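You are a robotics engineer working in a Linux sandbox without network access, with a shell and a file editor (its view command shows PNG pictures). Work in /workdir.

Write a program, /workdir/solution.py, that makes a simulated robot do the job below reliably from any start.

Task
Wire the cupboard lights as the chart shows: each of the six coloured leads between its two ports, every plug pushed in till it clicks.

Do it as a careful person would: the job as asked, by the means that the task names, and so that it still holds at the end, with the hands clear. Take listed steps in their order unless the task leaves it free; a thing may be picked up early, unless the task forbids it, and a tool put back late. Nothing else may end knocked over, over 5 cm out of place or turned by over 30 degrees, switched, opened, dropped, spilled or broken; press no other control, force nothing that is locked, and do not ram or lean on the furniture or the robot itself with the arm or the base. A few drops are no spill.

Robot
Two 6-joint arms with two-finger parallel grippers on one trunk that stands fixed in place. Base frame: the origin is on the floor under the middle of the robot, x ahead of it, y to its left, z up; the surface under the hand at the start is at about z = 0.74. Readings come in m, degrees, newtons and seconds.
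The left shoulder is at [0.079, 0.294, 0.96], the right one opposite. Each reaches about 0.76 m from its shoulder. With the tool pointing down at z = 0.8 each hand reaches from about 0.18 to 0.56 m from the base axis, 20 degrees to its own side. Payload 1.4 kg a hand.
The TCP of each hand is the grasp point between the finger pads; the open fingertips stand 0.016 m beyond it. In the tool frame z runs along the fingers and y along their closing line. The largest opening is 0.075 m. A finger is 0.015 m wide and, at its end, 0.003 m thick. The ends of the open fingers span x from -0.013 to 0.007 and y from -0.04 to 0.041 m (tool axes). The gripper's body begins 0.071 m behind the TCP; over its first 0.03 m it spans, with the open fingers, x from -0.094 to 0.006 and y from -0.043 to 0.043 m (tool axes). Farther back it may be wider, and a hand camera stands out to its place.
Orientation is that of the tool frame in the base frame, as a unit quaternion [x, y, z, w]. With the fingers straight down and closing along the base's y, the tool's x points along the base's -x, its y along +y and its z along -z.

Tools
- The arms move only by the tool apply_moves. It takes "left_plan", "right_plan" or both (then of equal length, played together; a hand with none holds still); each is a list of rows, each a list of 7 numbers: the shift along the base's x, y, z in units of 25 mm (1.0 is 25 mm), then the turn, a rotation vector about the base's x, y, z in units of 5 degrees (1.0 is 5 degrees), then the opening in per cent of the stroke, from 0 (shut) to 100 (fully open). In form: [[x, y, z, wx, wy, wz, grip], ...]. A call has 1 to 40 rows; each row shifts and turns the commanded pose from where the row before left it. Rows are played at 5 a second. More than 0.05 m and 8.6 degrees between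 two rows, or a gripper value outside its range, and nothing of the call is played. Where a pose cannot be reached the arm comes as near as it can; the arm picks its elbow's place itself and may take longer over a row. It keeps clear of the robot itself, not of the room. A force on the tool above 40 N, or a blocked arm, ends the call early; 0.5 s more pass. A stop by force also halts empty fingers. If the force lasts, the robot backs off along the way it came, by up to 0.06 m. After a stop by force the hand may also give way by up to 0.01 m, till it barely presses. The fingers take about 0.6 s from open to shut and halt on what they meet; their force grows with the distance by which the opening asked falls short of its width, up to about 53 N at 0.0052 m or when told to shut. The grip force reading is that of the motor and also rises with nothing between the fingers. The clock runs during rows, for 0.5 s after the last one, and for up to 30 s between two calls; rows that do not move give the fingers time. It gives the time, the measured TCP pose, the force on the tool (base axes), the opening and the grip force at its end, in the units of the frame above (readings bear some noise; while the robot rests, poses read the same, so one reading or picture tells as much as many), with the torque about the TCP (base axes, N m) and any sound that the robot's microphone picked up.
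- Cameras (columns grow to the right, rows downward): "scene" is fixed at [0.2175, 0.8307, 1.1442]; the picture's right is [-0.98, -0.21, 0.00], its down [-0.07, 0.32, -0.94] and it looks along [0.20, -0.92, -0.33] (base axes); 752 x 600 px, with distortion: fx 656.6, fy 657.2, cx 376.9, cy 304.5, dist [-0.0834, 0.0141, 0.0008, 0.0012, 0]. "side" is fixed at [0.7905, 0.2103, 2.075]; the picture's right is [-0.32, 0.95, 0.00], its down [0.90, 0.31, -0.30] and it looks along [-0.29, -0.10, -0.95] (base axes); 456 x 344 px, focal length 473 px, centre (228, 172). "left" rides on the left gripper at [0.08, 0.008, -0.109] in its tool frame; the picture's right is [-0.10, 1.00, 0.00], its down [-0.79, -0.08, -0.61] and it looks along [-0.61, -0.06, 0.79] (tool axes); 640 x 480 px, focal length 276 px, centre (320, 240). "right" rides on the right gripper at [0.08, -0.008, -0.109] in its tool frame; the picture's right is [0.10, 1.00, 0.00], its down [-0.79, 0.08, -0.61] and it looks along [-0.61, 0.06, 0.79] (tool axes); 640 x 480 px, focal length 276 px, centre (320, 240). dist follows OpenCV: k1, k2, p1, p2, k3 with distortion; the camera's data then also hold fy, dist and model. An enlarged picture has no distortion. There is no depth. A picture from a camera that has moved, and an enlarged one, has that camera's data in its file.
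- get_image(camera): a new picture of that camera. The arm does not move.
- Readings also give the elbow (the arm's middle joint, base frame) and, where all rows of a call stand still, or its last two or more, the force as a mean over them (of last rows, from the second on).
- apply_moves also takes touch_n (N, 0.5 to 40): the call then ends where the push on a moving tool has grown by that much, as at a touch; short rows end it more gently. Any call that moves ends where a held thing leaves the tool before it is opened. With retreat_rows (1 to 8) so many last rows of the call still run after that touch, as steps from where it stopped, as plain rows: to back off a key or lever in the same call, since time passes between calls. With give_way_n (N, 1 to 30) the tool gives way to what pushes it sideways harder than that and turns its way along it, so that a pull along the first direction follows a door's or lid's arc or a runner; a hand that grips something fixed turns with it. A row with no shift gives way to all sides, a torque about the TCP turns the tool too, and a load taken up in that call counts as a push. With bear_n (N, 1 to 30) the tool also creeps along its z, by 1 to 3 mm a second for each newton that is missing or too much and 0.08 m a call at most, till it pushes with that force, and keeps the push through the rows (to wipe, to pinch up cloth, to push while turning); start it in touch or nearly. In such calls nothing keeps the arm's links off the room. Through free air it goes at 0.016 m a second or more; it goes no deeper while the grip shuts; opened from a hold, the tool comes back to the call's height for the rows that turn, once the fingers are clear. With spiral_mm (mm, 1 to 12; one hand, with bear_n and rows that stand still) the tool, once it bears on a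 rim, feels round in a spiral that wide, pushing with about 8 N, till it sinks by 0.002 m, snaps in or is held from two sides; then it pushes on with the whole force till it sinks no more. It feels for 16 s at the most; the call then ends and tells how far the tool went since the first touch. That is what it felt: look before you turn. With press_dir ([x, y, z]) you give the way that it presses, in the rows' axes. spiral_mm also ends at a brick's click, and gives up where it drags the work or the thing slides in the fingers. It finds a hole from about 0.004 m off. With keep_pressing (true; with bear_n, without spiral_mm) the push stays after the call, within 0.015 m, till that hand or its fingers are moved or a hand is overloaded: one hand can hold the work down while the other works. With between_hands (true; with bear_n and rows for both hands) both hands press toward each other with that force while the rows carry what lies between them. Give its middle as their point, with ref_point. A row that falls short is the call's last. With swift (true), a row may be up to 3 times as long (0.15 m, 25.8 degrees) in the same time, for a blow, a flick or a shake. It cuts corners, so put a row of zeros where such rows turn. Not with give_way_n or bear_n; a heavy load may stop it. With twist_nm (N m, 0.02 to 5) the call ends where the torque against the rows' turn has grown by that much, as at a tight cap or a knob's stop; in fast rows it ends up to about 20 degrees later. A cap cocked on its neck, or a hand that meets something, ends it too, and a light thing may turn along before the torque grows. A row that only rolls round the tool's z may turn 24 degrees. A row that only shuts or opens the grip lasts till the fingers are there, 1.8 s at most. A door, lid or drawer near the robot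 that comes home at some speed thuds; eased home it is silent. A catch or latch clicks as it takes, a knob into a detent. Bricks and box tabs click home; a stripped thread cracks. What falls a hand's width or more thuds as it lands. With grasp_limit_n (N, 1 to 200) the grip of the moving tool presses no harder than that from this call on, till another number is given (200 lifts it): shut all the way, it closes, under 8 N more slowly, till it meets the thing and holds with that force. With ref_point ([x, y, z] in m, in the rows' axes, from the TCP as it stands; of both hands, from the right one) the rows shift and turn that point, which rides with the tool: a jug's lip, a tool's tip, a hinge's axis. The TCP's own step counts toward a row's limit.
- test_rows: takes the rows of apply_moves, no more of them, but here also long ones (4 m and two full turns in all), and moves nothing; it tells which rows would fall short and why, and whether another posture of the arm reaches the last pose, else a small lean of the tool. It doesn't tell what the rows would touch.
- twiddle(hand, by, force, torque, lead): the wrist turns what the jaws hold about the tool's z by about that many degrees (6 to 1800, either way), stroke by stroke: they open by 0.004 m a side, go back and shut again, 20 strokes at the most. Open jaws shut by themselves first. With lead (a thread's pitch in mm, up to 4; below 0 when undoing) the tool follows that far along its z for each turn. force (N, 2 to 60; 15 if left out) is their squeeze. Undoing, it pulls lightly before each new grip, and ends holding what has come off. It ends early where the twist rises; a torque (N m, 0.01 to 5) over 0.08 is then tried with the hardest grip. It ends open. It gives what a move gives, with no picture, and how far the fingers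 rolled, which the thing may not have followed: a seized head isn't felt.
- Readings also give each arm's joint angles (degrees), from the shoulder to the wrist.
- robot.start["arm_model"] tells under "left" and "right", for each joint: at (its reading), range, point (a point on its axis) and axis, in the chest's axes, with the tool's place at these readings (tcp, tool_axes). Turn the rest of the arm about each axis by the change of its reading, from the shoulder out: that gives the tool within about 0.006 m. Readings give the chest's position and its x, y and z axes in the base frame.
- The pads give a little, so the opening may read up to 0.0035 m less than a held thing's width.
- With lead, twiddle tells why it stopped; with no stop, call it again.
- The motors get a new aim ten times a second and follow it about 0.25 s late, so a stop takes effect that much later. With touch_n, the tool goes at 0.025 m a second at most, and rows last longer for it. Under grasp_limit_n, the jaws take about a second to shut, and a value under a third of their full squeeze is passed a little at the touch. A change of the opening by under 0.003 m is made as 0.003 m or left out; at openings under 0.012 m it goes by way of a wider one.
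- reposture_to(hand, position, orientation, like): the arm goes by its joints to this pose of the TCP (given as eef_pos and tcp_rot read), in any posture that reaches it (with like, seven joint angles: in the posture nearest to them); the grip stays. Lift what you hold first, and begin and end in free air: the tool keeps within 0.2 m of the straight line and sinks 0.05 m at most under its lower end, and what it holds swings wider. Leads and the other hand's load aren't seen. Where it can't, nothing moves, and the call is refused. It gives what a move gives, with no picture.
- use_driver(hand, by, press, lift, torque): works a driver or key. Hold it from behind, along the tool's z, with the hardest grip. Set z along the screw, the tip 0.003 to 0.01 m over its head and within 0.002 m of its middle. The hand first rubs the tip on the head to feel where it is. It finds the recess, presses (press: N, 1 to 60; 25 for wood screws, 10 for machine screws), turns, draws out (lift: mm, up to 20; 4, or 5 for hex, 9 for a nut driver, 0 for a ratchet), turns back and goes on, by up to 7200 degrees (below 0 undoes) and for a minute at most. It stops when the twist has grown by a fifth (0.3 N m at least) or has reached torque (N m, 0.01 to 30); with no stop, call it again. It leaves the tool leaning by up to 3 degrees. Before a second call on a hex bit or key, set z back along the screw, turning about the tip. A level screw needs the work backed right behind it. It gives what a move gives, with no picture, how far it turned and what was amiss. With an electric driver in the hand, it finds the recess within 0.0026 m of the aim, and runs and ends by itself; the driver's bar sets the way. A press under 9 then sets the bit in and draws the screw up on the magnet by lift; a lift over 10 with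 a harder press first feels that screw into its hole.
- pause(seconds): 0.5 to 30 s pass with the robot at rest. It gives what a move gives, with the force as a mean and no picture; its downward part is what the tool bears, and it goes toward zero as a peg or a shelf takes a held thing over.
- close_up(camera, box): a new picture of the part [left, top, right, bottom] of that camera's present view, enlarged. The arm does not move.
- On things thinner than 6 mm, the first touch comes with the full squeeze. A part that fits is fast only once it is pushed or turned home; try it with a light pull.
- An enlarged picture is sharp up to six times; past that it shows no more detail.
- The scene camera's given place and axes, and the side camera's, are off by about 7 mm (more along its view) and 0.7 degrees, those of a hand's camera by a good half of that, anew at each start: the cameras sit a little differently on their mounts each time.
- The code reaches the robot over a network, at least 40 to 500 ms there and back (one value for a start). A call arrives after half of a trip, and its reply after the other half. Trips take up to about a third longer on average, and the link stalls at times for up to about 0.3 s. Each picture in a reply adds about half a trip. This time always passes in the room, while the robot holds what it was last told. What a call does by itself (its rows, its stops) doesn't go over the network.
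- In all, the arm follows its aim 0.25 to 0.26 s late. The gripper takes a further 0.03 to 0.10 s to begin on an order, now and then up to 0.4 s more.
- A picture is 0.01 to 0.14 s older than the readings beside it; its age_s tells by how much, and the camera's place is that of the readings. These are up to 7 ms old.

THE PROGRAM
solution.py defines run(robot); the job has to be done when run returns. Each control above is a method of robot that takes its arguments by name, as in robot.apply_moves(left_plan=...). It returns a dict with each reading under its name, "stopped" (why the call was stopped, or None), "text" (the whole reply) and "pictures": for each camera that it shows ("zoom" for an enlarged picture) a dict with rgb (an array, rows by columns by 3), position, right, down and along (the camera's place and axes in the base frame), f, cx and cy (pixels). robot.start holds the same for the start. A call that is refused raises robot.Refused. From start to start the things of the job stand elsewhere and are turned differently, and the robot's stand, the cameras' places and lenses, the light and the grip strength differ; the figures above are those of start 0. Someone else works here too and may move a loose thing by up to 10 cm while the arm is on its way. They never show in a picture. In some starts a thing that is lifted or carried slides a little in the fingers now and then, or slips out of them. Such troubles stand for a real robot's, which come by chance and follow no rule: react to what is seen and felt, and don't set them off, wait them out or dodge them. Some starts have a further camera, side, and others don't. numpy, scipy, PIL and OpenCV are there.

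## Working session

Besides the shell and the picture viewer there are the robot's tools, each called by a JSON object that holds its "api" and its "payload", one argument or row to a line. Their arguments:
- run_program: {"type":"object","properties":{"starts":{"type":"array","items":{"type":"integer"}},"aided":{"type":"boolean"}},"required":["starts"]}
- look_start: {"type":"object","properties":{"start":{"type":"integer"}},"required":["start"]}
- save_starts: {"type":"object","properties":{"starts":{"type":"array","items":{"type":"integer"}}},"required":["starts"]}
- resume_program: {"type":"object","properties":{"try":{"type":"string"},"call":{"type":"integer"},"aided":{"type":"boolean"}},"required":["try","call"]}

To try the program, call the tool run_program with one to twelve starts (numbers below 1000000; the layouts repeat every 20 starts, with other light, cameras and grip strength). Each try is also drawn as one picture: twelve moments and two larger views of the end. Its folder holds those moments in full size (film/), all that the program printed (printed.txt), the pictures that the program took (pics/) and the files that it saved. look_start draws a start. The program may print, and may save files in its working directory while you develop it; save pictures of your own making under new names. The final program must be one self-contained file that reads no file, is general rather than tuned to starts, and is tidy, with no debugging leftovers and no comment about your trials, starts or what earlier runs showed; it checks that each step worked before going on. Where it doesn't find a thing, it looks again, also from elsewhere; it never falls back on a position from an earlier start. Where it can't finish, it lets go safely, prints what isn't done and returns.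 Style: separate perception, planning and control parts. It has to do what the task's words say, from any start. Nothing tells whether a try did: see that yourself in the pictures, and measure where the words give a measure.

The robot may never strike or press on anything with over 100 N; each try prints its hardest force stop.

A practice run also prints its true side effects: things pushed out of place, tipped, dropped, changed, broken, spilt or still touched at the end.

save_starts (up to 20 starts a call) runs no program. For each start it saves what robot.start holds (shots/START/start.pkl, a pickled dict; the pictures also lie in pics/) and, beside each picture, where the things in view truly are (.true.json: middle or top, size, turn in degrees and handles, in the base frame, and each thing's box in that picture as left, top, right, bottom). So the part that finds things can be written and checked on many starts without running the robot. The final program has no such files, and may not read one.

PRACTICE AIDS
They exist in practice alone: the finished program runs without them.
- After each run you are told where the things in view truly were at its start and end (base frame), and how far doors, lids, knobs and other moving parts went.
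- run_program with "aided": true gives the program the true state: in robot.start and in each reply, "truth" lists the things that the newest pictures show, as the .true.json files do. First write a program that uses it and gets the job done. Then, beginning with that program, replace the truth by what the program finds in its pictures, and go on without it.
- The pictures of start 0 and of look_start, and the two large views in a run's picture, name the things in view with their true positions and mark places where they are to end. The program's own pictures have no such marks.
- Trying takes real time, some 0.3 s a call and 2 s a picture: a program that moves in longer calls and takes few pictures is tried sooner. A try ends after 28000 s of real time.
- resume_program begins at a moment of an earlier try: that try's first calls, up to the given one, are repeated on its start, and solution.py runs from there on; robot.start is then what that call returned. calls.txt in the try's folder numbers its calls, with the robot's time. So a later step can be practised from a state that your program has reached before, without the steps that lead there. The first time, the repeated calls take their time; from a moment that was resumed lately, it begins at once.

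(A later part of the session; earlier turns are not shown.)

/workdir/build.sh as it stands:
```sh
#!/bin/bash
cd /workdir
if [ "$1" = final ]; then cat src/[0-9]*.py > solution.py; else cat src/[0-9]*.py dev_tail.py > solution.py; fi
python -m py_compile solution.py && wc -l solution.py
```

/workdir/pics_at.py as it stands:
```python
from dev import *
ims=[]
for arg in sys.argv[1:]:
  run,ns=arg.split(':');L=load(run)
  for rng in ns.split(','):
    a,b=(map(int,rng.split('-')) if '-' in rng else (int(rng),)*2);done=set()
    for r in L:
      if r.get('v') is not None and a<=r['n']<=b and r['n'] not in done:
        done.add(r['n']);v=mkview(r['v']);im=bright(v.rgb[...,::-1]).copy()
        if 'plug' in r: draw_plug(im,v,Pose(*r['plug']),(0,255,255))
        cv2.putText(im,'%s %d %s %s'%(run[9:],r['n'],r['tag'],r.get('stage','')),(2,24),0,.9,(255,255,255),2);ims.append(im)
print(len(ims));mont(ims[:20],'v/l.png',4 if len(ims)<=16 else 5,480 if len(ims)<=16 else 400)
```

```bash
cd /workdir && cat src/10_geometry.py src/20_ports.py src/35_fingers.py src/40_calib.py
```

```text
# --------------------------------------------------------------------------------------
# Geometry
# --------------------------------------------------------------------------------------
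def unit(v):
    return v / np.linalg.norm(v, axis=-1, keepdims=True)


def skew(v):
    """Cross-product matrices of one or more vectors."""
    return np.cross(np.eye(3), np.asarray(v)[..., None, :])


def wrapped(angle):
    return (angle + 180) % 360 - 180


def turn(rotvec):
    return cv2.Rodrigues(np.asarray(rotvec, float))[0]


def rotvec_of(matrix):
    return Rotation.from_matrix(matrix).as_rotvec()


def heading(yaw, dip=0.0):
    """Axes whose x points along this yaw, and below the level by this dip."""
    return turn([0, 0, np.radians(yaw)]) @ turn([0, np.radians(dip), 0])


def tool_axes(yaw, pitch):
    """Tool axes with the fingers pitched forward from straight down, toward this yaw."""
    return heading(yaw, -pitch) @ np.diag([-1.0, 1.0, -1.0])


def steps_for(twist, step):
    """Into how many rows a motion must be cut."""
    return int(max(np.linalg.norm(twist[:3]) / step, np.linalg.norm(twist[3:]) / np.radians(7))) + 1


@dataclass
class Pose:
    R: np.ndarray
    p: np.ndarray

    def __matmul__(self, other):
        return Pose(self.R @ other.R, self.R @ other.p + self.p)

    def __call__(self, points):
        return np.asarray(points) @ self.R.T + self.p

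    def inverse(self):
        return Pose(self.R.T, -self.R.T @ self.p)

    def shifted(self, shift):
        return Pose(self.R, self.p + shift)

    def nudged(self, twist):
        """Shifted by twist[:3] and turned about its own origin by twist[3:]."""
        return Pose(turn(twist[3:]) @ self.R, self.p + twist[:3])

    def twist_to(self, other):
        return np.r_[other.p - self.p, rotvec_of(other.R @ self.R.T)]

    @property
    def yaw(self):
        return float(np.degrees(np.arctan2(self.R[1, 0], self.R[0, 0])))

    @property
    def dip(self):
        return float(np.degrees(np.arctan2(-self.R[2, 0], np.hypot(*self.R[:2, 0]))))


class Chain:
    """Kinematics of one arm, in the base frame."""
    JOINTS = [0, 1, 3, 4, 5, 6]

    def __init__(self, start, side):
        model, chest = start["arm_model"][side], np.array(start["chest position"])
        self.home = np.radians(model["at"])[self.JOINTS]
        self.limits = np.radians(model["range"])[self.JOINTS]
        self.points = np.array(model["point"])[self.JOINTS] + chest
        self.axes = unit(np.array(model["axis"])[self.JOINTS])
        self.tool = Pose(turn(rotvec_of(np.array(model["tool_axes"]).T)), model["tcp"] + chest)

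    def forward(self, q):
        """The tool's pose and its Jacobian (shift over turn)."""
        link, axes, points = Pose(np.eye(3), np.zeros(3)), [], []
        for axis, point, angle in zip(self.axes, self.points, q - self.home):
            axes.append(link.R @ axis)
            points.append(link(point))
            rotation = turn(axis * angle)
            link = link @ Pose(rotation, point - rotation @ point)
        tool = link @ self.tool
        return tool, np.vstack([np.cross(axes, tool.p - np.array(points)).T, np.transpose(axes)])

    def inverse(self, pose, q):
        """The joint angles near q that come closest to a pose."""
        for _ in range(40):
            tool, jacobian = self.forward(q)
            step = np.linalg.solve(jacobian.T @ jacobian + 1e-6 * np.eye(6),
                                   jacobian.T @ tool.twist_to(pose))
            size = np.abs(step).max()
            q = q + step * min(1.0, 0.3 / max(size, 1e-9))
            if size < 1e-6:
                break
        return q

    def reaches(self, pose, q, margin=np.radians(3)):
        inside = np.all((q > self.limits[:, 0] + margin) & (q < self.limits[:, 1] - margin))
        return bool(inside and np.abs(self.forward(q)[0].twist_to(pose)).max() < 1e-3)


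@dataclass
class View:
    """A hand camera's picture, the joint readings beside it, and the camera's pose."""
    rgb: np.ndarray
    f: float
    centre: np.ndarray
    q: np.ndarray
    pose: Pose

    def project(self, points):
        local = (points - self.pose.p) @ self.pose.R
        return local[..., :2] / np.maximum(local[..., 2:], 1e-3) * self.f + self.centre

    def rays(self, pixels):
        flat = (pixels - self.centre) / self.f
        return np.concatenate([flat, np.ones_like(flat[..., :1])], -1) @ self.pose.R.T

    def on_plane(self, pixels, axis, level):
        """Where the pixels' rays meet the plane on which this coordinate has this level."""
        rays = self.rays(pixels)
        return self.pose.p + rays * ((level - self.pose.p[axis]) / rays[..., axis])[..., None]

    def covers(self, pixels, margin=0):
        size = np.array(self.rgb.shape[1::-1])
        return np.all((pixels > margin) & (pixels < size - margin), axis=-1)

    def pixel_jacobian(self, points):
        """How the points' pixels change with a nudge of the camera's pose."""
        offset = points - self.pose.p
        local = offset @ self.pose.R
        lens = np.zeros((len(points), 2, 3))
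        lens[:, 0, 0] = lens[:, 1, 1] = self.f / local[:, 2]
        lens[:, :, 2] = -self.f * local[:, :2] / local[:, 2:] ** 2
        lens = lens @ self.pose.R.T
        return np.concatenate([-lens, lens @ skew(offset)], axis=2).reshape(-1, 6)


def sample(image, pixels, outside=None):
    """An image's values at a 2-D array of pixel positions."""
    at = (pixels - 0.5).astype(np.float32)
    if outside is None:
        return cv2.remap(image, at, None, cv2.INTER_LINEAR, borderMode=cv2.BORDER_REPLICATE)
    return cv2.remap(image, at, None, cv2.INTER_LINEAR, borderValue=(outside,) * 4)


# --------------------------------------------------------------------------------------
# Perception: ports
# --------------------------------------------------------------------------------------
FACE_STEP = 0.0004      # size of a pixel in pictures rectified onto the devices' fronts
PORT_PATCH = 17         # half width of a port's patch, in such pixels
PATCH_RADII = FACE_STEP * np.hypot(*np.mgrid[-PORT_PATCH:PORT_PATCH + 1, -PORT_PATCH:PORT_PATCH + 1])


def log_grey(rgb):
    return np.log(cv2.cvtColor(rgb, cv2.COLOR_RGB2GRAY).astype(np.float32) + 8)


def face_points(centre, half_y, half_z):
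    """A grid on the devices' front plane, as the robot faces it."""
    rows, columns = np.mgrid[-half_z:half_z + 1, -half_y:half_y + 1]
    return centre - FACE_STEP * np.stack([0 * rows, columns, rows], -1)


def port_response(face, hole_radius):
    """By how much a collar is brighter than the hole in it, at each pixel."""
    weight = np.clip((COLLAR_RADIUS - PATCH_RADII) / 0.0008 + 0.5, 0, 1)
    kernel = np.clip((PATCH_RADII - hole_radius) / 0.0008 + 0.5, 0, 1)
    kernel = (kernel - np.average(kernel, weights=weight)) * weight
    return cv2.filter2D(face, -1, (2 * kernel / np.abs(kernel).sum()).astype(np.float32))


def roundness(face, row, column, radius):
    """The share of a patch's contrast that is the same in all directions."""
    patch = cv2.getRectSubPix(face, PATCH_RADII.shape, (float(column), float(row)))
    inside = PATCH_RADII < radius
    values, ring = patch[inside], np.round(PATCH_RADII[inside] / FACE_STEP).astype(int)
    profile = np.bincount(ring, values) / np.bincount(ring)
    return 1 - np.var(values - profile[ring]) / (np.var(values) + 1e-6)


def peak_near(response, row, column, reach):
    """The sub-pixel place and height of the highest peak within reach, if there is one."""
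    window = response[row - reach:row + reach + 1, column - reach:column + reach + 1]
    r, c = np.unravel_index(window.argmax(), window.shape)
    if min(r, c) == 0 or max(r, c) == 2 * reach:
        return None
    shift = [0.5 * (a - b) / min(a - 2 * window[r, c] + b, -1e-9)
             for a, b in ((window[r - 1, c], window[r + 1, c]), (window[r, c - 1], window[r, c + 1]))]
    return row - reach + r + shift[0], column - reach + c + shift[1], window[r, c]


def track_ports(view, ports, doubt):
    """The pixels of those of these empty ports that show within `doubt` of where expected."""
    grey = log_grey(view.rgb)
    reach = int(doubt / FACE_STEP)
    half = reach + PORT_PATCH + 1
    found = {}
    for port in ports:
        sight = PORTS[port] - view.pose.p
        scale = view.f * unit(sight)[0] / np.linalg.norm(sight)
        if scale < 420 or not view.covers(view.project(PORTS[port]), 0.007 * scale):
            continue
        face = sample(grey, view.project(face_points(PORTS[port], half, half)))
        peak = peak_near(port_response(face, HOLE_RADIUS[port]), half, half, reach)
        if peak and peak[2] > 0.2 and roundness(face, peak[0], peak[1], 0.0048) > 0.72:
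            found[port] = view.project(PORTS[port] - FACE_STEP * np.array([0, peak[1] - half, peak[0] - half]))
    return found


def port_candidates(view, depth):
    """Pixels of everything that looks like a port, if the board's front is at about this x."""
    pixels = view.project(face_points(np.array([depth, view.pose.p[1], PORT_HEIGHT]), 900, 170))
    face = sample(log_grey(view.rgb), pixels)
    response = np.maximum(port_response(face, 0.002), port_response(face, 0.003))
    peaks = (response == ndimage.maximum_filter(response, 15)) & (response > 0.2) & view.covers(pixels, 6)
    rated = [(roundness(face, r, c, 0.0062), r, c) for r, c in zip(*np.nonzero(peaks))]
    return np.array([pixels[r, c] for rating, r, c in sorted(rated, reverse=True)[:30] if rating > 0.55])


def match_row(view, depth):
    """The candidates that best fit the spacing of the row of ports: a score and {port: pixel}."""
    pixels = port_candidates(view, depth)
    best_score, best = 0.0, {}
    if len(pixels) < 5:
        return best_score, best
    rays, along = unit(view.rays(pixels)), -PORTS[:, 1]
    rows = set()
    for a, b in itertools.combinations(rays, 2):
        row = np.abs(rays @ unit(np.cross(a, b))) < 2.0 / view.f
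        if row.sum() >= 5:
            rows.add(tuple(np.flatnonzero(row)))
    for row, yaw in itertools.product(map(np.array, rows), np.arange(-30, 30.1, 1.0)):
        local = rays[row] @ heading(yaw)
        spread = -local[:, 1] / local[:, 0]
        i, j = np.nonzero(spread[None] > spread[:, None] + 0.25)
        k, m = np.triu_indices(len(along), 2)
        distance = (along[m] - along[k])[None] / (spread[j] - spread[i])[:, None]
        offset = along[k][None] - distance * spread[i][:, None]
        sensible = np.abs(distance + view.pose.p[0] - depth) < 0.07
        if not sensible.any():
            continue
        placed = distance[sensible][:, None] * spread + offset[sensible][:, None]
        misses = np.abs(placed[:, :, None] - along)
        scores = np.exp(-(misses.min(1) / 0.002) ** 2).sum(1)
        if scores.max() > best_score:
            best_score, miss = scores.max(), misses[scores.argmax()]
            best = {port: pixels[row[miss[:, port].argmin()]]
                    for port in range(len(along)) if miss[:, port].min() < 0.003}
    return best_score, best


def identify_ports(view):
    """Pick the row of ports out of a picture, knowing its place only roughly."""
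    score, ports = max((match_row(view, depth) for depth in (-0.05, 0.0, 0.05)), key=lambda match: match[0])
    return ports if score > 6.2 else {}


# --------------------------------------------------------------------------------------
# Perception: the fingertips
# --------------------------------------------------------------------------------------
def finger_apexes(view, tool, gap, backgrounds):
    """The pixels of both fingertips, or None. The brightest of several pictures leaves only
    the fingers dark."""
    brightest = np.max([cv2.GaussianBlur(log_grey(rgb), (0, 0), 0.5) for rgb in backgrounds], axis=0)
    step, apexes = 0.0002, []
    rows, columns = np.mgrid[-80:141, -90:91] * step
    for side in (-1, 1):
        apex = tool((FINGER_APEX + [0, gap / 2, 0]) * [1, side, 1])
        across = tool.R[:, 1]
        down = unit(np.cross(apex - view.pose.p, across))
        down *= np.sign(down @ view.pose.R[:, 1])
        pixels = view.project(apex + columns[..., None] * across + rows[..., None] * down)
        patch = np.exp(sample(brightest, pixels))
        dark, light = np.percentile(patch[-60:], 10), np.median(patch[:50])
        if light < 1.8 * dark:
            return None
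        labels, _ = ndimage.label(ndimage.binary_opening(patch < 0.55 * dark + 0.45 * light, np.ones((5, 5))))
        touching = labels[-1][labels[-1] > 0]
        if not len(touching):
            return None
        finger = labels == np.bincount(touching).argmax()
        top = finger.any(1).argmax()
        if top == 0 or top > 160 or not 0.003 < step * finger[top + 20].sum() < 0.009:
            return None
        column = np.nonzero(finger[top + 3:top + 10])[1].mean()
        apexes.append(view.project(apex + (column - 90) * step * across + (top - 80.5) * step * down))
    return np.array(apexes)


def seat_shift(view, tool, gap, apexes):
    """The shift of the camera, in the tool's axes, that puts the fingertips at these pixels."""
    points = tool((FINGER_APEX + [0, gap / 2, 0]) * [[1, -1, 1], [1, 1, 1]])
    across = [np.eye(3) - np.outer(ray, ray) for ray in unit(view.rays(apexes))]
    camera = np.linalg.solve(sum(across), sum(a @ point for a, point in zip(across, points)))
    return tool.R.T @ (camera - view.pose.p)


# --------------------------------------------------------------------------------------
# Calibration
# --------------------------------------------------------------------------------------
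class Calibration:
    """Where one hand and its camera truly are in the board frame, given the joint readings.

    The unknowns are an offset for each joint, the hand's shift at the end of the arm, the
    camera's turn on the hand and the board's place. They are fitted to all sightings of
    ports; what is left over at the latest sighting is put down to the joints' play.
    """
    OFFSETS, HAND, CAMERA, BOARD = slice(0, 6), slice(6, 9), slice(9, 12), slice(12, 16)
    DOUBT = np.r_[np.radians([1.0, 1.5, 1.5, 2.5, 2.5, 2.5]), [0.006] * 3, np.radians([0.4] * 3),
                  0.1, 0.2, 0.0015, 0.3]
    PLAY = np.radians([0.15, 0.08, 0.08, 0.12, 0.15, 0.15])
    PIXEL_DOUBT = 0.001     # radians
    PIVOT = FINGER_APEX * [1, 0, 1]

    def __init__(self, chain, given_seat):
        self.chain, self.given_seat = chain, given_seat
        self.prior = np.r_[np.zeros(12), BOARD_GUESS, 0.0]
        self.state = self.prior.copy()
        self.sightings = []
        self.seat_shift = np.zeros(3)
        self.play = np.zeros(6)

    @property
    def board(self):
        """The board frame in the base frame."""
        x, y, z, yaw = self.state[self.BOARD]
        return Pose(turn([0, 0, yaw]), np.array([x, y, z]))

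    @property
    def hand(self):
        return Pose(np.eye(3), self.state[self.HAND])

    @property
    def seat(self):
        """The camera in the tool frame; its errors turn it about the fingertips."""
        rotation = turn(self.state[self.CAMERA])
        return Pose(rotation, self.PIVOT + self.seat_shift - rotation @ self.PIVOT) @ self.given_seat

    def tool(self, q):
        return self.board.inverse() @ self.chain.forward(q + self.state[self.OFFSETS] + self.play)[0] @ self.hand

    def camera(self, q):
        return self.tool(q) @ self.seat

    def jacobian(self, q):
        """The tool's Jacobian in the board's axes."""
        return np.kron(np.eye(2), self.board.R.T) @ self.chain.forward(q + self.state[self.OFFSETS])[1]

    def target(self, tool):
        """The pose in the base frame at which the arm's end puts the tool there."""
        return self.board @ tool @ self.hand.inverse()

    def joints(self, tool, near):
        """The joint readings at which the tool has this pose."""
        offsets = self.state[self.OFFSETS] + self.play
        return self.chain.inverse(self.target(tool), near + offsets) - offsets

    def expect_board(self, other):
        """Begin from where the other arm has found the board."""
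        self.prior[self.BOARD] = self.state[self.BOARD] = other.state[self.BOARD]

    def shift_seat(self, shift):
        """The camera is found to sit this much farther on the hand; its own place stays."""
        self.seat_shift += shift
        self.state[self.HAND] -= shift

    def add(self, view, pixels):
        """Take in a sighting of ports, {port: pixel}, and put the view at its fitted pose."""
        flat = (np.array(list(pixels.values())) - view.centre) / view.f
        self.sightings.append((view.q, PORTS[list(pixels)], flat))
        self.play = np.zeros(6)
        for _ in range(8):
            normal = np.diag(self.DOUBT ** -2.0)
            gradient = normal @ (self.prior - self.state)
            for sighting in self.sightings:
                miss, by_state, covariance = self._linearise(*sighting)
                weighed = np.linalg.solve(covariance, np.c_[by_state, miss])
                excess = max(0.0, miss @ weighed[:, -1] / len(miss) - 3) if len(self.sightings) > 4 else 0.0
                normal += by_state.T @ weighed[:, :-1] / (1 + excess / 10)
                gradient += by_state.T @ weighed[:, -1] / (1 + excess / 10)
            step = np.linalg.solve(normal, gradient)
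            self.state += step
            if np.abs(step).max() < 1e-3:
                break
        miss, by_state, covariance = self._linearise(*self.sightings[-1])
        self.play = self.PLAY ** 2 * (by_state[:, self.OFFSETS].T @ np.linalg.solve(covariance, miss))
        view.pose = self.camera(view.q)

    def _linearise(self, q, points, flat):
        """A sighting's miss, how it changes with the unknowns, and its covariance."""
        tool = self.tool(q)
        view = View(None, 1.0, np.zeros(2), q, tool @ self.seat)
        camera, none, up = view.pose.p, np.zeros((3, 3)), np.array([0.0, 0.0, 1.0])
        by_joints = self.jacobian(q)
        by_joints[:3] -= skew(camera - tool(-self.hand.p)) @ by_joints[3:]
        by_hand = np.block([[tool.R, -skew(camera - tool(self.PIVOT)) @ tool.R], [none, tool.R]])
        by_board = np.c_[np.r_[-self.board.R.T, none], np.r_[-np.cross(up, camera), -up]]
        by_state = view.pixel_jacobian(points) @ np.hstack([by_joints, by_hand, by_board])
        by_play = by_state[:, self.OFFSETS] * self.PLAY
        miss = (flat - view.project(points)).ravel()
        return miss, by_state, by_play @ by_play.T + self.PIXEL_DOUBT ** 2 * np.eye(len(miss))
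```

```bash
cd /workdir && cat src/30_plugs.py
```

```text
# --------------------------------------------------------------------------------------
# Perception: leads and plugs
# A plug's frame has its origin in the middle of the body and its x along the pin.
# --------------------------------------------------------------------------------------
def circle(x, radius, count=16):
    angles = np.arange(count) * 2 * np.pi / count
    return np.c_[np.full(count, x), radius * np.cos(angles), radius * np.sin(angles)]


def rounded_box(size, radius):
    directions = unit(np.array([d for d in itertools.product((0, 1), repeat=3) if any(d)], float))
    corner = np.array(size) / 2 - radius + radius * directions
    return np.vstack([corner * signs for signs in itertools.product((-1, 1), repeat=3)])


BODY_POINTS = rounded_box((BODY_LENGTH, BODY_WIDTH, BODY_WIDTH), BODY_ROUNDING)
SLEEVE_END = -BODY_LENGTH / 2 - SLEEVE_LENGTH
SLEEVE_POINTS = np.vstack([circle(-BODY_LENGTH / 2, SLEEVE_RADII[0]), circle(SLEEVE_END, SLEEVE_RADII[1])])
TAIL_POINTS = np.vstack([circle(SLEEVE_END, CORD_RADIUS), circle(SLEEVE_END - 0.012, CORD_RADIUS)])


def pin_tip(colour):
    return np.array([BODY_LENGTH / 2 + PIN_LENGTH[colour], 0.0, 0.0])


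def lying_plug(x, y, yaw):
    return Pose(heading(yaw), np.array([x, y, BODY_WIDTH / 2]))


@functools.lru_cache
def plug_hull(colour):
    return np.vstack([BODY_POINTS, SLEEVE_POINTS, circle(pin_tip(colour)[0], PIN_RADIUS[colour])])


def plug_at(port, colour, tip_offset, lean=np.zeros(3)):
    """A plug that points into a port, its pin's tip this far from the port's mouth."""
    return Pose(turn(lean), PORTS[port] + tip_offset - turn(lean) @ pin_tip(colour))


def seated_plug(port):
    return Pose(np.eye(3), PORTS[port] - [BODY_LENGTH / 2, 0, 0])


def fill_hull(image, pixels, value=1):
    hull = cv2.convexHull(np.round(np.clip(pixels - 0.5, -5e4, 5e4) * 16).astype(np.int32))
    cv2.fillConvexPoly(image, hull, value, shift=4)


def hand_mask(view, tool, gap, margin):
    """The pixels that the hand itself takes up, widened by a margin in metres."""
    mask = np.zeros(view.rgb.shape[:2], np.uint8)
    for side in (-1, 1):
        fill_hull(mask, view.project(tool((FINGER_HULL + [0, gap / 2, 0]) * [1, side, 1])))
    fill_hull(mask, view.project(tool(HAND_BODY_HULL)))
    return cv2.distanceTransform(1 - mask, cv2.DIST_L2, 3) <= margin * view.f / 0.14


def plug_mask(view, plugs, margin):
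    """The pixels that these plugs take up, widened by a margin in pixels."""
    mask = np.zeros(view.rgb.shape[:2], np.uint8)
    for plug, part in itertools.product(plugs, (BODY_POINTS, SLEEVE_POINTS)):
        fill_hull(mask, view.project(plug(part)))
    return cv2.distanceTransform(1 - mask, cv2.DIST_L2, 3) <= margin


def ramp(values, zero, one):
    return np.clip((values - zero) / (one - zero), 0, 1)


def shade_and_chroma(rgb):
    logs = np.log(rgb.astype(np.float32) + 4)
    return np.stack([logs.mean(-1), logs[..., 0] - logs[..., 1], logs[..., 2] - logs[..., 1]], -1)


def table_colour(view, hidden):
    """Shade and chroma of the lit table top in front of the board, or None if it is hidden."""
    x, y = np.meshgrid(np.arange(-0.25, -0.01, 0.002), np.arange(-0.65, 0.02, 0.002))
    pixels = view.project(np.stack([x, y, 0 * x], -1))
    seen = view.covers(pixels) & (sample(hidden.astype(np.uint8), pixels) == 0)
    colours = shade_and_chroma(sample(view.rgb, pixels))[seen]
    wooden = colours[(np.abs(colours[:, 1] - 0.2) < 0.22) & (np.abs(colours[:, 2] + 0.38) < 0.28)]
    if len(wooden) < 40:
        return None
    return np.r_[np.percentile(wooden[:, 0], 70), np.median(wooden[:, 1:], axis=0)]


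def greyness(rgb, table):
    """How much greyer than the wood each pixel is: a shadow is dark too, but keeps the wood's hue."""
    chroma = shade_and_chroma(rgb)[..., 1:] - table[1:].astype(np.float32)
    return cv2.GaussianBlur(chroma @ np.float32(unit(np.array(CHROMA["black"]))), (0, 0), 0.8)


def colour_shares(rgb, table):
    """For each lead, how much of its colour each pixel has, from 0 to 1."""
    relative = shade_and_chroma(rgb) - table.astype(np.float32)
    shade, chroma = relative[..., 0], relative[..., 1:]
    strength = np.linalg.norm(chroma, axis=-1)
    shares = {}
    for colour in CHART.keys() - {"black"}:
        size = float(np.hypot(*CHROMA[colour]))
        along = chroma @ (np.float32(CHROMA[colour]) / size)
        shares[colour] = (ramp(along / (strength + 1e-6), 0.87, 0.93) * ramp(along / size, 0.2, 0.65)
                          * ramp(shade, -2.2, -1.8))
    coloured = ndimage.maximum_filter(cv2.GaussianBlur(np.max(list(shares.values()), axis=0), (0, 0), 0.7), 3)
    dark = ramp(strength, 0.62, 0.47) * ramp(shade, -0.4, -0.75) * ramp(coloured, 0.7, 0.25)
    shares["black"] = dark * np.maximum(ramp(greyness(rgb, table), 0.05, 0.19), 0.25 * ramp(shade, -1.1, -1.6))
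    return shares


class TableMap:
    """What one picture shows of the leads, as seen from above."""
    STEP = 0.001
    ORIGIN = np.array([-0.46, -0.88])
    SHAPE = (470, 1130)
    LEVEL = 0.005
    CORD_STEP = 0.005
    LEVEL_TURNS = [heading(yaw) for yaw in range(-180, 180, 10)]

    def __init__(self, view, hidden, table):
        self.view = view
        pixels = view.project(self.point(*np.indices(self.SHAPE)))
        self.seen = view.covers(pixels, 2) & (sample(hidden.astype(np.uint8), pixels) == 0)
        self.seen &= view.on_plane(pixels, 2, BASE_PLATE_HEIGHT)[..., 0] < BASE_PLATE_X + 0.005
        shares = colour_shares(view.rgb, table)
        self.shares = {colour: sample(share, pixels) * self.seen for colour, share in shares.items()}
        self.silhouettes = dict(shares, black=np.minimum(2.5 * shares["black"], 1))     # also its mirroring sides
        self.grey = sample(ramp(greyness(view.rgb, table), 0.1, 0.2), pixels) * self.seen

    @classmethod
    def point(cls, row, column):
        return np.stack([cls.ORIGIN[0] + cls.STEP * row, cls.ORIGIN[1] + cls.STEP * column,
                         cls.LEVEL + 0.0 * row], -1)

    @classmethod
    def cell(cls, points):
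        return (points[..., :2] - cls.ORIGIN) / cls.STEP

    @classmethod
    def at(cls, image, points):
        """A map's values at these points."""
        return sample(image, cls.cell(points)[None, :, ::-1] + 0.5)[0]

    def flat(self, points):
        """Where points above the table show in the map."""
        return self.view.on_plane(self.view.project(points), 2, self.LEVEL)

    def near(self, plug, cord):
        """The cells that a plug and this stretch of its cord take up, with a margin."""
        mask = np.zeros(self.SHAPE, np.uint8)
        for part in (BODY_POINTS, SLEEVE_POINTS):
            fill_hull(mask, self.cell(self.flat(plug(part)))[:, ::-1] + 0.5)
        cv2.polylines(mask, [np.int32(np.round(self.cell(cord)[:, ::-1]))], False, 1, 4)
        return cv2.distanceTransform(1 - mask, cv2.DIST_L2, 3) <= 3

    def clutter(self, colour, exempt=True, leads=tuple(CHART)):
        """How much of these leads shows in each cell, leaving out this colour in the exempt cells."""
        shares = [np.where(exempt, 0, self.shares[lead]) if lead == colour else self.shares[lead] for lead in leads]
        return cv2.GaussianBlur(np.max([np.zeros(self.SHAPE, np.float32), *shares], axis=0), (0, 0), 1.5)

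    def cord(self, colour, plug, length):
        """Follow the cord from a plug's sleeve, also beneath others, for this length at most."""
        own = cv2.GaussianBlur(self.shares[colour], (0, 0), 1.2)
        ridges = cv2.morphologyEx(own, cv2.MORPH_TOPHAT, np.ones((9, 9)))       # a far cord shows but faintly
        own = np.maximum(own, ramp(ridges, 0.0, 0.35))
        gain = np.maximum(own - 0.4, 0.35 * np.maximum(ramp(self.clutter(colour), 0.0, 0.3), ~self.seen) - 0.4)
        gain = gain.astype(np.float32)
        start, ahead = self.flat(plug([[SLEEVE_END, 0, 0], [SLEEVE_END - 0.01, 0, 0]]))[:, :2]
        bends = np.radians(np.arange(-24, 25, 6))
        paths, bearings, scores = start[None, None], np.array([np.arctan2(*(ahead - start)[::-1])]), np.zeros(1)
        best_score, best = 0.0, paths[0]
        for _ in range(int(length / self.CORD_STEP)):
            parent = np.repeat(np.arange(len(paths)), len(bends))
            bend = np.tile(bends, len(paths))
            bearings = bearings[parent] + bend
            ends = paths[parent, -1] + self.CORD_STEP * np.c_[np.cos(bearings), np.sin(bearings)]
            scores = scores[parent] + self.at(gain, ends) - 1.5 * bend ** 2
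            order = np.argsort(-scores)
            states = np.round(np.c_[ends / 0.002, bearings / 0.2])[order]
            kept = order[np.sort(np.unique(states, axis=0, return_index=True)[1])[:300]]
            paths = np.concatenate([paths[parent[kept]], ends[kept, None]], axis=1)
            bearings, scores = bearings[kept], scores[kept]
            if scores[0] > best_score:
                best_score, best = scores[0], paths[0]
        return best

    def facing(self, colour, plug):
        """A plug as it is, or turned about if its cord shows at the other end: a dark pin can pass for a sleeve."""
        turned = plug @ Pose(heading(180), np.zeros(3))
        behind, ahead = (len(self.cord(colour, pose, 0.08)) for pose in (plug, turned))
        return turned if ahead > behind + 10 else plug

    def centred_on_cord(self, colour, tool):
        """The tool's pose, shifted sideways so that the cord comes midway between the fingertips."""
        shifts = np.linspace(-0.009, 0.009, 37)[:, None] * tool.R[:, 1]
        own = self.at(cv2.GaussianBlur(self.shares[colour], (0, 0), 1.5), tool(PAD_TIP) + shifts)
        own -= 20 * np.linalg.norm(shifts, axis=1)
        return tool.shifted(shifts[own.argmax()]) if own.max() > 0.1 else tool

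    def plugs(self, colour):
        """Plugs of this colour that lie on the table, as (rating, pose), the best first."""
        share = self.shares[colour]
        disc = cv2.getStructuringElement(cv2.MORPH_ELLIPSE, (13, 13)).astype(np.float32)
        solid = cv2.GaussianBlur(cv2.filter2D(share, -1, disc / disc.sum()), (0, 0), 3)
        wide = cv2.blur(np.maximum(share, self.grey), (41, 41)) / (cv2.blur(np.float32(self.seen), (41, 41)) + 0.01)
        peaks = (solid == ndimage.maximum_filter(solid, 13)) & (solid > 0.4) & (wide < 0.6)
        cells = sorted(zip(*np.nonzero(peaks)), key=lambda cell: wide[cell] - solid[cell])[:14]
        matches = [self._match(colour, *cell) for cell in cells]
        # Two plugs side by side make but one peak.
        beside = [self.flat(pose([[0, side * BODY_WIDTH, 0]]))
                  for rating, pose in matches for side in (-1, 1) if rating > 0.45]
        matches += [self._match(colour, *np.round(self.cell(point[0])))
                    for point in beside if self.at(solid, point)[0] > 0.4]
        found = []
        for rating, pose in sorted(matches, key=lambda match: -match[0]):
            if all(np.linalg.norm(pose.p - other.p) > BODY_WIDTH - 0.002 for _, other in found):
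                found.append((rating, pose))
        return found

    def plug_near(self, colour, guess):
        """The exact pose of a plug that lies level near a guess, as a fit, or None."""
        matches = [match for rating, match in self.plugs(colour)
                   if rating > CLOSE_RATING and np.linalg.norm(match.p - guess.p) < 0.02]
        if not matches:
            return None
        nearest = min(matches, key=lambda match: np.linalg.norm(match.p - guess.p))
        return fit_plug(self.view, self.silhouettes[colour], nearest, np.array([0.003, 0.003, 1e-4, 0.01, 0.01, 0.15]))

    def tilted_plug_near(self, colour, guess):
        """The best fit of a plug that is propped up: its cord or its nose may rest on another cord."""
        cell, doubt, fits = np.round(self.cell(guess.p)), np.array([0.003, 0.003, 0.003, 0.15, 0.12, 0.15]), []
        for dip, roll in ((-10, 0), (6, 0), *itertools.product((14, 23, 32, 41), (-30, 0, 30))):
            turns = [heading(guess.yaw + aside, dip) @ turn([np.radians(roll), 0, 0]) for aside in range(-24, 25, 8)]
            _, match = self._match(colour, *cell, turns, reach=14)
            fits.append(fit_plug(self.view, self.silhouettes[colour], match, doubt))
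        best = max(fits, key=lambda fit: fit.support - 0.003 * abs(fit.pose.dip))
        best.pose = Pose(heading(best.pose.yaw, best.pose.dip), self._on_table(colour, best.pose).p)
        return best

    def posture(self, colour, guess):
        """The pose, level or tilted, of a plug that is seen closely from behind, or None."""
        level, tilted = self.plug_near(colour, guess), self.tilted_plug_near(colour, guess)
        if level and abs(wrapped(level.pose.yaw - guess.yaw)) > 25:
            level = None
        if tilted.support > max(0.58, level.support + 0.13 if level else 0.0):
            return tilted.pose
        return level and level.pose

    def _on_table(self, colour, plug):
        """A plug, moved along the line of sight till it just touches the table."""
        sight = plug.p - self.view.pose.p
        return plug.shifted(-sight * plug(plug_hull(colour))[:, 2].min() / sight[2])

    def _match(self, colour, row, column, turns=LEVEL_TURNS, half=44, reach=8):
        """The lying plug near a cell whose outline best fits the colour there. The sides of a
        black plug mirror the wood, so only its top counts."""
        shown = BODY_POINTS[BODY_POINTS[:, 2] > 0] if colour == "black" else BODY_POINTS
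        patch = cv2.getRectSubPix(np.where(self.seen, self.shares[colour], np.float32(0.4)),
                                  (2 * (half + reach) + 1,) * 2, (float(column), float(row)))
        best = (-1.0, None)
        for axes in turns:
            pose = self._on_table(colour, Pose(axes, self.point(row, column)))
            body, top, sleeve, tail = masks = np.zeros((4, 2 * half + 1, 2 * half + 1), np.uint8)
            for mask, part in zip(masks, (BODY_POINTS, shown, SLEEVE_POINTS, TAIL_POINTS)):
                fill_hull(mask, (self.cell(self.flat(pose(part))) - [row, column] + half + 0.5)[:, ::-1])
            around = (cv2.distanceTransform(1 - (body | sleeve), cv2.DIST_L2, 3) < 5) & ~masks.any(0)
            inside = top | sleeve | tail
            rating = cv2.matchTemplate(patch, np.float32(inside / inside.sum() - around / around.sum()), cv2.TM_CCORR)
            r, c = np.unravel_index(rating.argmax(), rating.shape)
            if rating[r, c] > best[0]:
                best = (float(rating[r, c]), pose.shifted(self.STEP * np.array([r - reach, c - reach, 0])))
        return best


def outline(view, pose, spacing):
    """Points on a plug's visible outline: their places in the plug, pixels and outward normals."""
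    parts = [(points, view.project(pose(points))) for points in (BODY_POINTS, SLEEVE_POINTS, TAIL_POINTS)]
    orders = [cv2.convexHull(pixels.astype(np.float32), returnPoints=False).ravel() for _, pixels in parts]
    places, normals = [], []
    for index, (points, pixels) in enumerate(parts[:2]):
        order = orders[index]
        others = [parts[i][1][orders[i]].astype(np.float32) for i in range(3) if i != index]
        for a, b in zip(order, np.roll(order, -1)):
            edge = pixels[b] - pixels[a]
            count = int(round(np.linalg.norm(edge) / spacing))
            for share in (np.arange(count) + 0.5) / max(count, 1):
                normal = unit(np.array([edge[1], -edge[0]]))
                normal *= np.sign(normal @ (pixels[a] - pixels.mean(0)))
                probe = pixels[a] + share * edge + spacing * normal
                if all(cv2.pointPolygonTest(other, tuple(map(float, probe)), True) < -spacing for other in others):
                    places.append(points[a] + share * (points[b] - points[a]))
                    normals.append(normal)
    places = np.array(places)
    return places, view.project(pose(places)), np.array(normals)


def edge_offsets(logs, share, pixels, normals, reach, width, faith):
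    """How far out along each normal the lead's colour ends, and how clear that edge is.
    Gloss can hide the colour, so any other edge counts too, with the weight `faith`."""
    step = max(0.5, width / 4)
    span, count = int(round(width / step)), int(np.ceil(reach / step))
    offsets = np.arange(-count - span, count + span + 1) * step
    lines = pixels[:, None] + offsets[None, :, None] * normals[:, None]
    colours, own = sample(logs, lines), sample(share, lines, outside=np.nan)
    slope = np.r_[np.linspace(0.3, 1, span), 0, -np.linspace(1, 0.3, span)]
    contrast = np.linalg.norm(ndimage.correlate1d(colours, slope / np.abs(slope).sum() * 2, axis=1), axis=-1)
    flank = np.r_[np.ones(span), 0, -np.ones(span)] / span
    ending = np.nan_to_num(ndimage.correlate1d(own, flank, axis=1))
    clarity = (np.clip(ending, faith, 1) * np.sqrt(contrast))[:, span:-span]
    best = clarity.argmax(1)
    rows = np.arange(len(pixels))
    a, b, c = (clarity[rows, np.clip(best + k, 0, 2 * count)] for k in (-1, 0, 1))
    fraction = 0.5 * (a - c) / np.minimum(a - 2 * b + c, -1e-6)
    clear = np.where((best > 0) & (best < 2 * count), np.clip((b - 0.12) / 0.25, 0, 1), 0)
    return (best - count + fraction) * step, clear


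@dataclass
class Fit:
    """A plug's pose, and how much of its outline lies on edges in the picture."""
    pose: Pose
    support: float
    end_supports: list      # at the outline's upper and lower end


def fit_plug(view, share, prior, doubt, faith=0.0):
    """Fit a plug's outline to a picture. `doubt` holds the prior's uncertainty along and about
    the plug's own axes."""
    logs = np.log(view.rgb.astype(np.float32) + 8)
    scale = view.f / np.linalg.norm(prior.p - view.pose.p)
    pose, state = prior, np.zeros(6)
    for reach in (0.004, 0.0025, 0.0015, 0.001, 0.001):
        places, pixels, normals = outline(view, pose, 0.001 * scale)
        offsets, clear = edge_offsets(logs, share, pixels, normals, reach * scale, max(1.5, 0.0007 * scale), faith)
        by_point = -np.einsum("nk,nkj->nj", normals, view.pixel_jacobian(pose(places)).reshape(-1, 2, 6)[..., :3])
        by_point = by_point @ prior.R / scale
        jacobian = np.c_[by_point, np.cross(places @ (prior.R.T @ pose.R).T, by_point)]
        step, tolerance = np.zeros(6), max(reach / 3, 0.5 / scale)
        for _ in range(4):
            miss = offsets / scale - jacobian @ step
            weight = clear / (1 + (miss / tolerance) ** 2) ** 2 / 0.0004 ** 2
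            step = np.linalg.solve((jacobian.T * weight) @ jacobian + np.diag(doubt ** -2.0),
                                   jacobian.T @ (weight * offsets / scale) - state / doubt ** 2)
        state = state + step
        pose = prior @ Pose(turn(state[3:]), state[:3])
    on_edge = (clear > 0.3) & (np.abs(miss) < max(0.0006, 0.8 / scale))
    support = np.mean(np.minimum(2 * clear, 1) * np.exp(-(miss / max(0.0005, 0.8 / scale)) ** 2))
    ends = normals[:, 1] < -0.7, normals[:, 1] > 0.7
    return Fit(pose, support, [on_edge[end].sum() / max(end.sum(), 1) for end in ends])


def plug_in_hand(view, share, tool, gap, held):
    """How a plug sits in the fingers, which fix its sides, or None if it isn't made out."""
    share = share * ~(hand_mask(view, tool, gap, 0.0) & ~plug_mask(view, [tool @ held], 0))
    doubt = np.array([0.002, 0.0007, 0.002, 0.01, 0.1, 0.01])
    fit = fit_plug(view, share, tool @ held, doubt, 0.4)
    if min(fit.end_supports) < 0.5 or abs(held.twist_to(tool.inverse() @ fit.pose)[4]) < np.radians(2.5):
        doubt[4] = 0.005        # nothing shows that it has turned
        fit = fit_plug(view, share, tool @ held, doubt, 0.4)
    return tool.inverse() @ fit.pose if max(fit.end_supports) > 0.5 else None


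def stands_out(view, share, port):
    """Whether the plug in this port shows to be short of home."""
    doubt = np.array([0.003, 0.0015, 1e-4, 0.01, 0.02, 0.02])
    fit = fit_plug(view, share, seated_plug(port).shifted([-0.002, 0, 0]), doubt)
    return max(fit.end_supports) > 0.5 and fit.pose.p[0] < seated_plug(port).p[0] - 0.0025
```

```bash
cd /workdir && python pics_at.py 024_start402:461-468 && ./build.sh final && cp solution.py final_1430.py && awk 'length>120' solution.py | wc -l && grep -n -i -E "debug|trial|start [0-9]|pickle|open\(|TODO" solution.py; python -m pyflakes solution.py 2>&1 | head
```

```text
4
1762 solution.py
0
913:    todo = [colour for colour, ports in CHART.items() if not seated.issuperset(ports)]
914:    if not todo:
916:    fewest = min(setbacks[colour] // 6 for colour in todo)
917:    fresh = [colour for colour in todo if setbacks[colour] // 6 == fewest]
921:    covering = {(a, b): sum(cover(a, plug) for plug in lying[b]) for a, b in itertools.permutations(todo, 2)}
922:    orders = [order for order in itertools.permutations(todo) if order[0] in fresh]
python3.13: No module named pyflakes
```

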